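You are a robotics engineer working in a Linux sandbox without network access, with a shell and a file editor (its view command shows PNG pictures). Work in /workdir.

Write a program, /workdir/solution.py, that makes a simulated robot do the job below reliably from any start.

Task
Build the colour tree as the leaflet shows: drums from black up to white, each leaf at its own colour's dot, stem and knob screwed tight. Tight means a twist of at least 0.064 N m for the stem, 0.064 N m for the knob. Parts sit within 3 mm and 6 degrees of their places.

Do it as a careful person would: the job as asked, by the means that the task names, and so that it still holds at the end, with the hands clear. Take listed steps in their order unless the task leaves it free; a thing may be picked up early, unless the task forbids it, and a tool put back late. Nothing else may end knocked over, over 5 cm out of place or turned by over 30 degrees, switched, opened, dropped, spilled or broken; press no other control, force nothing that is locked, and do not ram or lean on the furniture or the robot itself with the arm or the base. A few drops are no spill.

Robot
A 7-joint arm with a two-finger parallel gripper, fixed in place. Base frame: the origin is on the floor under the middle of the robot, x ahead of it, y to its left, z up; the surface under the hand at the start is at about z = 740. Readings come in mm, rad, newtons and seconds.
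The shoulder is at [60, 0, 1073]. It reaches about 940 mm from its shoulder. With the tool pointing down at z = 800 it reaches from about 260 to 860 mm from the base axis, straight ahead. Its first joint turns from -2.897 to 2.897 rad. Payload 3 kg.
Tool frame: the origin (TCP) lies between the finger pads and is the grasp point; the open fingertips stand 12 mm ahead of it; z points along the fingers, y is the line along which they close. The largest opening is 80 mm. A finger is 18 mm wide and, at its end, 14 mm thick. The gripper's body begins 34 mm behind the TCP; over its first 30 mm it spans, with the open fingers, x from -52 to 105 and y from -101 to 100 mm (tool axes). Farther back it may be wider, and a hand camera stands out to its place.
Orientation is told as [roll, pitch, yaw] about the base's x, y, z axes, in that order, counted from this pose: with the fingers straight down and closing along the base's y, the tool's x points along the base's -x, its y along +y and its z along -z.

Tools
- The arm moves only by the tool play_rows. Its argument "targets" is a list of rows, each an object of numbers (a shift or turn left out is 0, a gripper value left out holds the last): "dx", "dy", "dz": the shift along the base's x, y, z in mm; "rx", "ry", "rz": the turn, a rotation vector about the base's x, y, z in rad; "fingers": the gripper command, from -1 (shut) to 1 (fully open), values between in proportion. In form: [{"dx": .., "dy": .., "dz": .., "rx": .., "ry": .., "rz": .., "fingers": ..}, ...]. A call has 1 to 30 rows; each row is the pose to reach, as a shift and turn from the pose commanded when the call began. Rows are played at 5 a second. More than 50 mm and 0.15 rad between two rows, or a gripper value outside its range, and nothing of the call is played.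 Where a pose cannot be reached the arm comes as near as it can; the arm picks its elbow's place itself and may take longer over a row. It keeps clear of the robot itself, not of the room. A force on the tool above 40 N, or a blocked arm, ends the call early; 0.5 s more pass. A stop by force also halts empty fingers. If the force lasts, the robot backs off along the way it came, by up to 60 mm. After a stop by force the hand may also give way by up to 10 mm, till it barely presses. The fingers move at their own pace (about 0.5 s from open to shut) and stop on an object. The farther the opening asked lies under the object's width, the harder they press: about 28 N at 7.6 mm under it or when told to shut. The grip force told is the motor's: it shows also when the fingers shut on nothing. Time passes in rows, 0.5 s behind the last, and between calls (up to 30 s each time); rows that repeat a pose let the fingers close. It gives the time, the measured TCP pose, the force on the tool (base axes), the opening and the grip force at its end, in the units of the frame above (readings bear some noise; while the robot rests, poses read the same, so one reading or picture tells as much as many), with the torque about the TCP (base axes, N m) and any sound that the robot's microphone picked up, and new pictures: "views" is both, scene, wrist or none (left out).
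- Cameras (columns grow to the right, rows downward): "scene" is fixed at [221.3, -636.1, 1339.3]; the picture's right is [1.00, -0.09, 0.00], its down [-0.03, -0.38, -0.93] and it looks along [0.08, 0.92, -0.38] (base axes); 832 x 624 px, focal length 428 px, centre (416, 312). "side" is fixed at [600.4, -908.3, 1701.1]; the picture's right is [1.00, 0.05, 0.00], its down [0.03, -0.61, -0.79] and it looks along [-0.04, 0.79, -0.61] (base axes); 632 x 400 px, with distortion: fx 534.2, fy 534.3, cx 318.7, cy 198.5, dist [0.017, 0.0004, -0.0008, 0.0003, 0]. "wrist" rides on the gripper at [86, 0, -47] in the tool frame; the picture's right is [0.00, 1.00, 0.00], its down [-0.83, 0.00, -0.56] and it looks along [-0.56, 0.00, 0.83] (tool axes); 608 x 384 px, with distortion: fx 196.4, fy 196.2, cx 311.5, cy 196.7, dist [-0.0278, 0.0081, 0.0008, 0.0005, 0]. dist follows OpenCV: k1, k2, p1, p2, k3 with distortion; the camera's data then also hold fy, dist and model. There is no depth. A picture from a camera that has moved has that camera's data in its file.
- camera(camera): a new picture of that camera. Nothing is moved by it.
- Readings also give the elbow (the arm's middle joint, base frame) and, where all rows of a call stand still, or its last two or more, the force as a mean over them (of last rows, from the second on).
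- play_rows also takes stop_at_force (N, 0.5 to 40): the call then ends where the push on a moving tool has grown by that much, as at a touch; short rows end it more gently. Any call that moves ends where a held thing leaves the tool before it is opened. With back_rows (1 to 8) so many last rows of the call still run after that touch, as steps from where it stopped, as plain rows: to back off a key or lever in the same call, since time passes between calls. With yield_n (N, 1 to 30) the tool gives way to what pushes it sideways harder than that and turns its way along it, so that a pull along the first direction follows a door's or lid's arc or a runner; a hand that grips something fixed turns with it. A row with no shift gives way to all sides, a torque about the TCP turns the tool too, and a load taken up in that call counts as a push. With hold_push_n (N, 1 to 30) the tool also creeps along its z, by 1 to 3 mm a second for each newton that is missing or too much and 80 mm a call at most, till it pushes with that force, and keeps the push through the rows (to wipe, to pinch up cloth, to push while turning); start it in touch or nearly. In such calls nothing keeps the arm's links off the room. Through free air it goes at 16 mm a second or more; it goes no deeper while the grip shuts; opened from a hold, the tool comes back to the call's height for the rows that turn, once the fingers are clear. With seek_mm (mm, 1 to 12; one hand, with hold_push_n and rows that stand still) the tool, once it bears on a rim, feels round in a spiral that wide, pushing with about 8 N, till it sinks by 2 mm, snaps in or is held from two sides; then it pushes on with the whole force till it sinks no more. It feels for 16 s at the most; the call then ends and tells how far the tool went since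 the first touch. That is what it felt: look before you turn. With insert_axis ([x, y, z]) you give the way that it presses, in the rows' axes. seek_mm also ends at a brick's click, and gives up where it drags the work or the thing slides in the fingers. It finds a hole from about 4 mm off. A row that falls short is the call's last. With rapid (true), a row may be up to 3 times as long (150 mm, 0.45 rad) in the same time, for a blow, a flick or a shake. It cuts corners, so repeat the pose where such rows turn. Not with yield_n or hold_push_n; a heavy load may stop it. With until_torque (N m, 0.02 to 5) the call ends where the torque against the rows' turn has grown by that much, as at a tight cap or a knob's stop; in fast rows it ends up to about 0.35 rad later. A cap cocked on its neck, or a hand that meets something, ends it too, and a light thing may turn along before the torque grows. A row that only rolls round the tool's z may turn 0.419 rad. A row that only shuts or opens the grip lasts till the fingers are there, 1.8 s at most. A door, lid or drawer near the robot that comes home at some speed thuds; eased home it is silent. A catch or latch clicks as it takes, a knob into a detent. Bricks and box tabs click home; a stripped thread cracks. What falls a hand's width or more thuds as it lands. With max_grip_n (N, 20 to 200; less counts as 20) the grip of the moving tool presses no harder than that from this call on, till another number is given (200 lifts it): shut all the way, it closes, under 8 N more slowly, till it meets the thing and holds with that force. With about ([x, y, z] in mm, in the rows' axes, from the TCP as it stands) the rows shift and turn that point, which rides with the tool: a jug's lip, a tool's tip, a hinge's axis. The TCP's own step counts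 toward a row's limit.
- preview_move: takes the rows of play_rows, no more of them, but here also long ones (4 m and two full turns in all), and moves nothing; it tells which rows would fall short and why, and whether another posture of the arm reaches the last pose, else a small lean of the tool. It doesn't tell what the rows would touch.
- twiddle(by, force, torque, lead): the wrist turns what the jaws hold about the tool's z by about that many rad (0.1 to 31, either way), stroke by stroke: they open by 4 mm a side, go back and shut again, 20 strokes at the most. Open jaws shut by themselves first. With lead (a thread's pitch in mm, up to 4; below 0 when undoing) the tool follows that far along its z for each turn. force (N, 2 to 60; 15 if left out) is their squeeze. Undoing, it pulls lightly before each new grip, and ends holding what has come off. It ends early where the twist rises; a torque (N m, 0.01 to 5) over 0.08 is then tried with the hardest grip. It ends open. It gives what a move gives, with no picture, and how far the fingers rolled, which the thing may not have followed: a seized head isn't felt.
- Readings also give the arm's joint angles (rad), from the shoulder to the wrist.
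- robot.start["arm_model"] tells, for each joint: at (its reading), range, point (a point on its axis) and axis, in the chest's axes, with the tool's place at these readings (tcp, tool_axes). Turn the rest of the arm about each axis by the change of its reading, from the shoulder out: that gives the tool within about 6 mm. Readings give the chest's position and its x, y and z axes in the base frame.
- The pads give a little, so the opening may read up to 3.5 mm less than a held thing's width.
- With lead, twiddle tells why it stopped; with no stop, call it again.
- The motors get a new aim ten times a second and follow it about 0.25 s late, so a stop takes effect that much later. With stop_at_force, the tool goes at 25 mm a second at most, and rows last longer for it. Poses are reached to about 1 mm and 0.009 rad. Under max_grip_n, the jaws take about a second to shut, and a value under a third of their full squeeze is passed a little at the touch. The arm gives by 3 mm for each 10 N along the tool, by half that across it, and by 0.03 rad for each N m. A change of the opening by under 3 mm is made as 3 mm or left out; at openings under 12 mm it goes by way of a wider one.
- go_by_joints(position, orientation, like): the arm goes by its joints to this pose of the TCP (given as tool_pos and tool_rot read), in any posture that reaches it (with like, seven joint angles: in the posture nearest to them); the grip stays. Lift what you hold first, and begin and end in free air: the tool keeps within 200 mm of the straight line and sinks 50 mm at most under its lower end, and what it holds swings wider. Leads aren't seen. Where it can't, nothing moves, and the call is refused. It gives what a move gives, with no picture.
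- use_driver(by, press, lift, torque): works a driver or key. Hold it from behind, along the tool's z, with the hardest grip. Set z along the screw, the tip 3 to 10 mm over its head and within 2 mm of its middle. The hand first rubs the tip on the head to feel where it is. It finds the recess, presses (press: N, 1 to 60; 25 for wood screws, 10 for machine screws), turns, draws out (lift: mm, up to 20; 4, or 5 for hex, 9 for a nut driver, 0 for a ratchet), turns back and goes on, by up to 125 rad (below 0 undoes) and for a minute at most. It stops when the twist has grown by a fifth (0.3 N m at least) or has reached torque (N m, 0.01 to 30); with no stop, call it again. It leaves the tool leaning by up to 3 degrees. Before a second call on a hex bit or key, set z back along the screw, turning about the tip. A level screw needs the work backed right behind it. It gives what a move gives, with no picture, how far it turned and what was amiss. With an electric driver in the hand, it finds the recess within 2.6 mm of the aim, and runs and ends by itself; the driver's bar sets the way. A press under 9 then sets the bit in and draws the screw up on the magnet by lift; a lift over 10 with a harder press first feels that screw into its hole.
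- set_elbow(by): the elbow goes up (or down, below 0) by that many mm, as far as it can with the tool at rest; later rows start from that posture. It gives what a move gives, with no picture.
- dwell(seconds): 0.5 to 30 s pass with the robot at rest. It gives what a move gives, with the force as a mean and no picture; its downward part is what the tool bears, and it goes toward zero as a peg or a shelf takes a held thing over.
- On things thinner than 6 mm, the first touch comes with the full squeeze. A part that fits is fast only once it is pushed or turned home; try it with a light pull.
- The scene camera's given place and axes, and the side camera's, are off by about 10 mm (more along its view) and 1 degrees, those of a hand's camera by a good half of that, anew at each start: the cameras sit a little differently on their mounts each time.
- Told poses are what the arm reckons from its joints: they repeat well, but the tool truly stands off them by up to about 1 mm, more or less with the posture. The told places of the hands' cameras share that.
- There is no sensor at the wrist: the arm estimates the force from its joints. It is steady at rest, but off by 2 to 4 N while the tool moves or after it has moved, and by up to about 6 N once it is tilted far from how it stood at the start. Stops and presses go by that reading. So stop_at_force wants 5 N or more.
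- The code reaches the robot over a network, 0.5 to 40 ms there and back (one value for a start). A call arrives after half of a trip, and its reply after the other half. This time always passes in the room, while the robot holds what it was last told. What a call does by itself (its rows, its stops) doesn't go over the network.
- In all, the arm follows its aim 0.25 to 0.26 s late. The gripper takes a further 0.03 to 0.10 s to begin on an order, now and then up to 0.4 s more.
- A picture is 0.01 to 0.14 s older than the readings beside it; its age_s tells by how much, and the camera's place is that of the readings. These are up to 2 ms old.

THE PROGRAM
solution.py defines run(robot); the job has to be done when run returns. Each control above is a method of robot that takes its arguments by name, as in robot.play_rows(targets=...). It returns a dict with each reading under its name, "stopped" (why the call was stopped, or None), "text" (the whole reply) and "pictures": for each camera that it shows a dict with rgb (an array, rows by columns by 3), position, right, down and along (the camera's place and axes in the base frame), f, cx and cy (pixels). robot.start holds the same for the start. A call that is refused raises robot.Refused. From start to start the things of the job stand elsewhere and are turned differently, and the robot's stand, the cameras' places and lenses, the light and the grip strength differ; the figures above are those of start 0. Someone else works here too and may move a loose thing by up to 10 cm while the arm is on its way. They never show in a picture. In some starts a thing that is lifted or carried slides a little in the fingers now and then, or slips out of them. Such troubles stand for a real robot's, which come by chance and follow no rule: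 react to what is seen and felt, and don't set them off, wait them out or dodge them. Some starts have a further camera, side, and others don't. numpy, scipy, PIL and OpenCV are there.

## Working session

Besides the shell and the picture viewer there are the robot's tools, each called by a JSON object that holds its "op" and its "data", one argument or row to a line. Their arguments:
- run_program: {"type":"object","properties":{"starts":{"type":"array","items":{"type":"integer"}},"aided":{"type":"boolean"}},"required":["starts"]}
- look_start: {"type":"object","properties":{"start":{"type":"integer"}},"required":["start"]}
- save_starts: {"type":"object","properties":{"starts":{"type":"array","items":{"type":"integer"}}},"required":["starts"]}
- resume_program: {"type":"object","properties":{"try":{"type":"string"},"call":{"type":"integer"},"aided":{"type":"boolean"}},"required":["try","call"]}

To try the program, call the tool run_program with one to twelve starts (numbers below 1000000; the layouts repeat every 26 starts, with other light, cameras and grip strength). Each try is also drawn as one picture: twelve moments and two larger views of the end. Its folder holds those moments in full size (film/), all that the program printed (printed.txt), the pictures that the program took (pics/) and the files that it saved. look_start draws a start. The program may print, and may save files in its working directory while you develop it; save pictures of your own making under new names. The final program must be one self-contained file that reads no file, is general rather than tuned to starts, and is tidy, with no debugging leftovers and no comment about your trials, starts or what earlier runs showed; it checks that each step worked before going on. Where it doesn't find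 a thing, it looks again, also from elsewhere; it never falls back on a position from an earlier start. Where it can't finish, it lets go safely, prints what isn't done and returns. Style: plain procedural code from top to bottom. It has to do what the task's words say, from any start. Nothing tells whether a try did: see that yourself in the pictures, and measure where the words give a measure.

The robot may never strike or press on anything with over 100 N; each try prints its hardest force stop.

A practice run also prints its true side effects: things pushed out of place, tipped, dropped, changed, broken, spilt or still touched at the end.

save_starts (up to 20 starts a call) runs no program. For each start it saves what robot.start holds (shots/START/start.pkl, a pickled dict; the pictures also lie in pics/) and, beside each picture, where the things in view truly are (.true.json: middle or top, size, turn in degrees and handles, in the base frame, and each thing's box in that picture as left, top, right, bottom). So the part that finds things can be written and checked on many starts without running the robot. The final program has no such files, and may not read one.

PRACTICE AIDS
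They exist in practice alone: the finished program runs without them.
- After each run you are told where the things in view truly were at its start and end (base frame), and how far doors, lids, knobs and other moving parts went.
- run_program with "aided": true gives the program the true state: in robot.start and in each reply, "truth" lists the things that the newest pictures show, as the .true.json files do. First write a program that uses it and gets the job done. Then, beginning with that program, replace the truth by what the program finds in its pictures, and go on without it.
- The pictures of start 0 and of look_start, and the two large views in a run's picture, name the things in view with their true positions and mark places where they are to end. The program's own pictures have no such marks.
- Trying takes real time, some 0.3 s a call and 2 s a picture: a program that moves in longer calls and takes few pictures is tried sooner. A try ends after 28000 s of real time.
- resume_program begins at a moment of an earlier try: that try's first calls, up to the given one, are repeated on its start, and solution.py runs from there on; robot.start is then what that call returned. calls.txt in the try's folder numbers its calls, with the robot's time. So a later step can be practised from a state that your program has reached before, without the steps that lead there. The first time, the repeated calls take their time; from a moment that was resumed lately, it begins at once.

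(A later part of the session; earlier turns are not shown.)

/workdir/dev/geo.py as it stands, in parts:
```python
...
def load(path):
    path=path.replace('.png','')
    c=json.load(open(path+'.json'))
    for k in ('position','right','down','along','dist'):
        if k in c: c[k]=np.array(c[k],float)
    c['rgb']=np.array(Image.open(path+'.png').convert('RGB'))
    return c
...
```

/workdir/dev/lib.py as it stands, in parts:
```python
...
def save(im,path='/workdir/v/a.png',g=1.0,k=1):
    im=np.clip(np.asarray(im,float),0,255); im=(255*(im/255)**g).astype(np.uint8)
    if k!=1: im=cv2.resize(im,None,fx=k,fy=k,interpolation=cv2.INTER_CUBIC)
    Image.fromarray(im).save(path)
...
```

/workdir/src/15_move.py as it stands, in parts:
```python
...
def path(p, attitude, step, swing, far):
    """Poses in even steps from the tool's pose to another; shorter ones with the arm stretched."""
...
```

View /workdir/v/b.png

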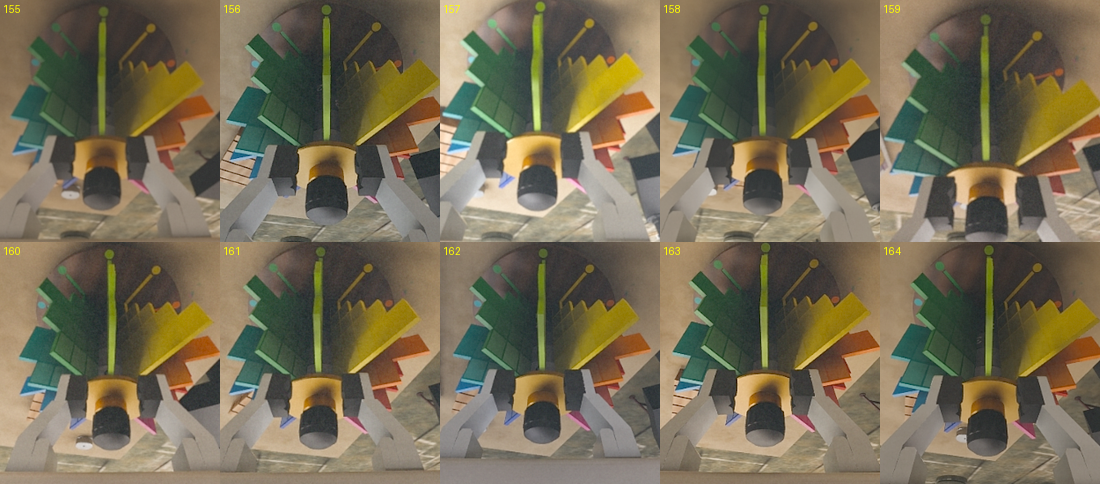

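```bash
cd /workdir && python3 - <<'E'
import glob,os
from PIL import Image, ImageDraw
rows=[('158',551),('160',154),('161',191),('162',666),('164',82)]; n=lambda f:int(os.path.basename(f).split('_')[0])
w,h=274,173; S=Image.new('RGB',(5*w,3*h))
for k,(s,hi) in enumerate(rows):
    fs=[f for f in sorted(glob.glob(f'runs/063_start{s}/pics/*_wrist.png'),key=n) if n(f)<=hi][-3:]
    if s=='160': fs[0]=[f for f in sorted(glob.glob(f'runs/063_start{s}/pics/*_wrist.png'),key=n) if n(f)>0][6]
    for i,f in enumerate(fs):
        im=Image.open(f).convert('RGB').resize((w,h),Image.LANCZOS).point(lambda v:255*(v/255)**0.75)
        ImageDraw.Draw(im).text((3,3),f'{s}:{n(f)}',fill=(255,255,0)); S.paste(im,(k*w,i*h))
S.save('v/a.png')
E
python3 - <<'E'
import json,glob,os,numpy as np
n=lambda f:int(os.path.basename(f).split('_')[0])
print([(n(f),np.round(json.load(open(f))['position']).astype(int).tolist()) for f in sorted(glob.glob('/workdir/runs/063_start162/pics/*_wrist.json'),key=n) if n(f)>600 and json.load(open(f))['position'][2]<900])
E
```

```text
[(631, [654, 51, 840]), (656, [715, -97, 838]), (701, [616, 68, 839])]
```

View /workdir/v/a.png

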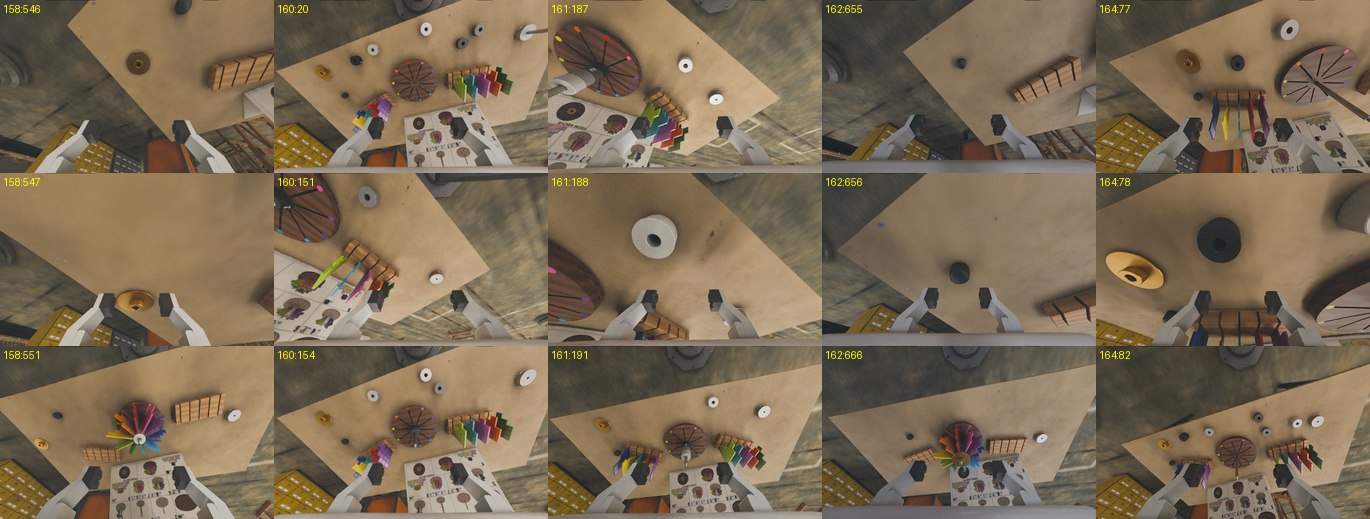

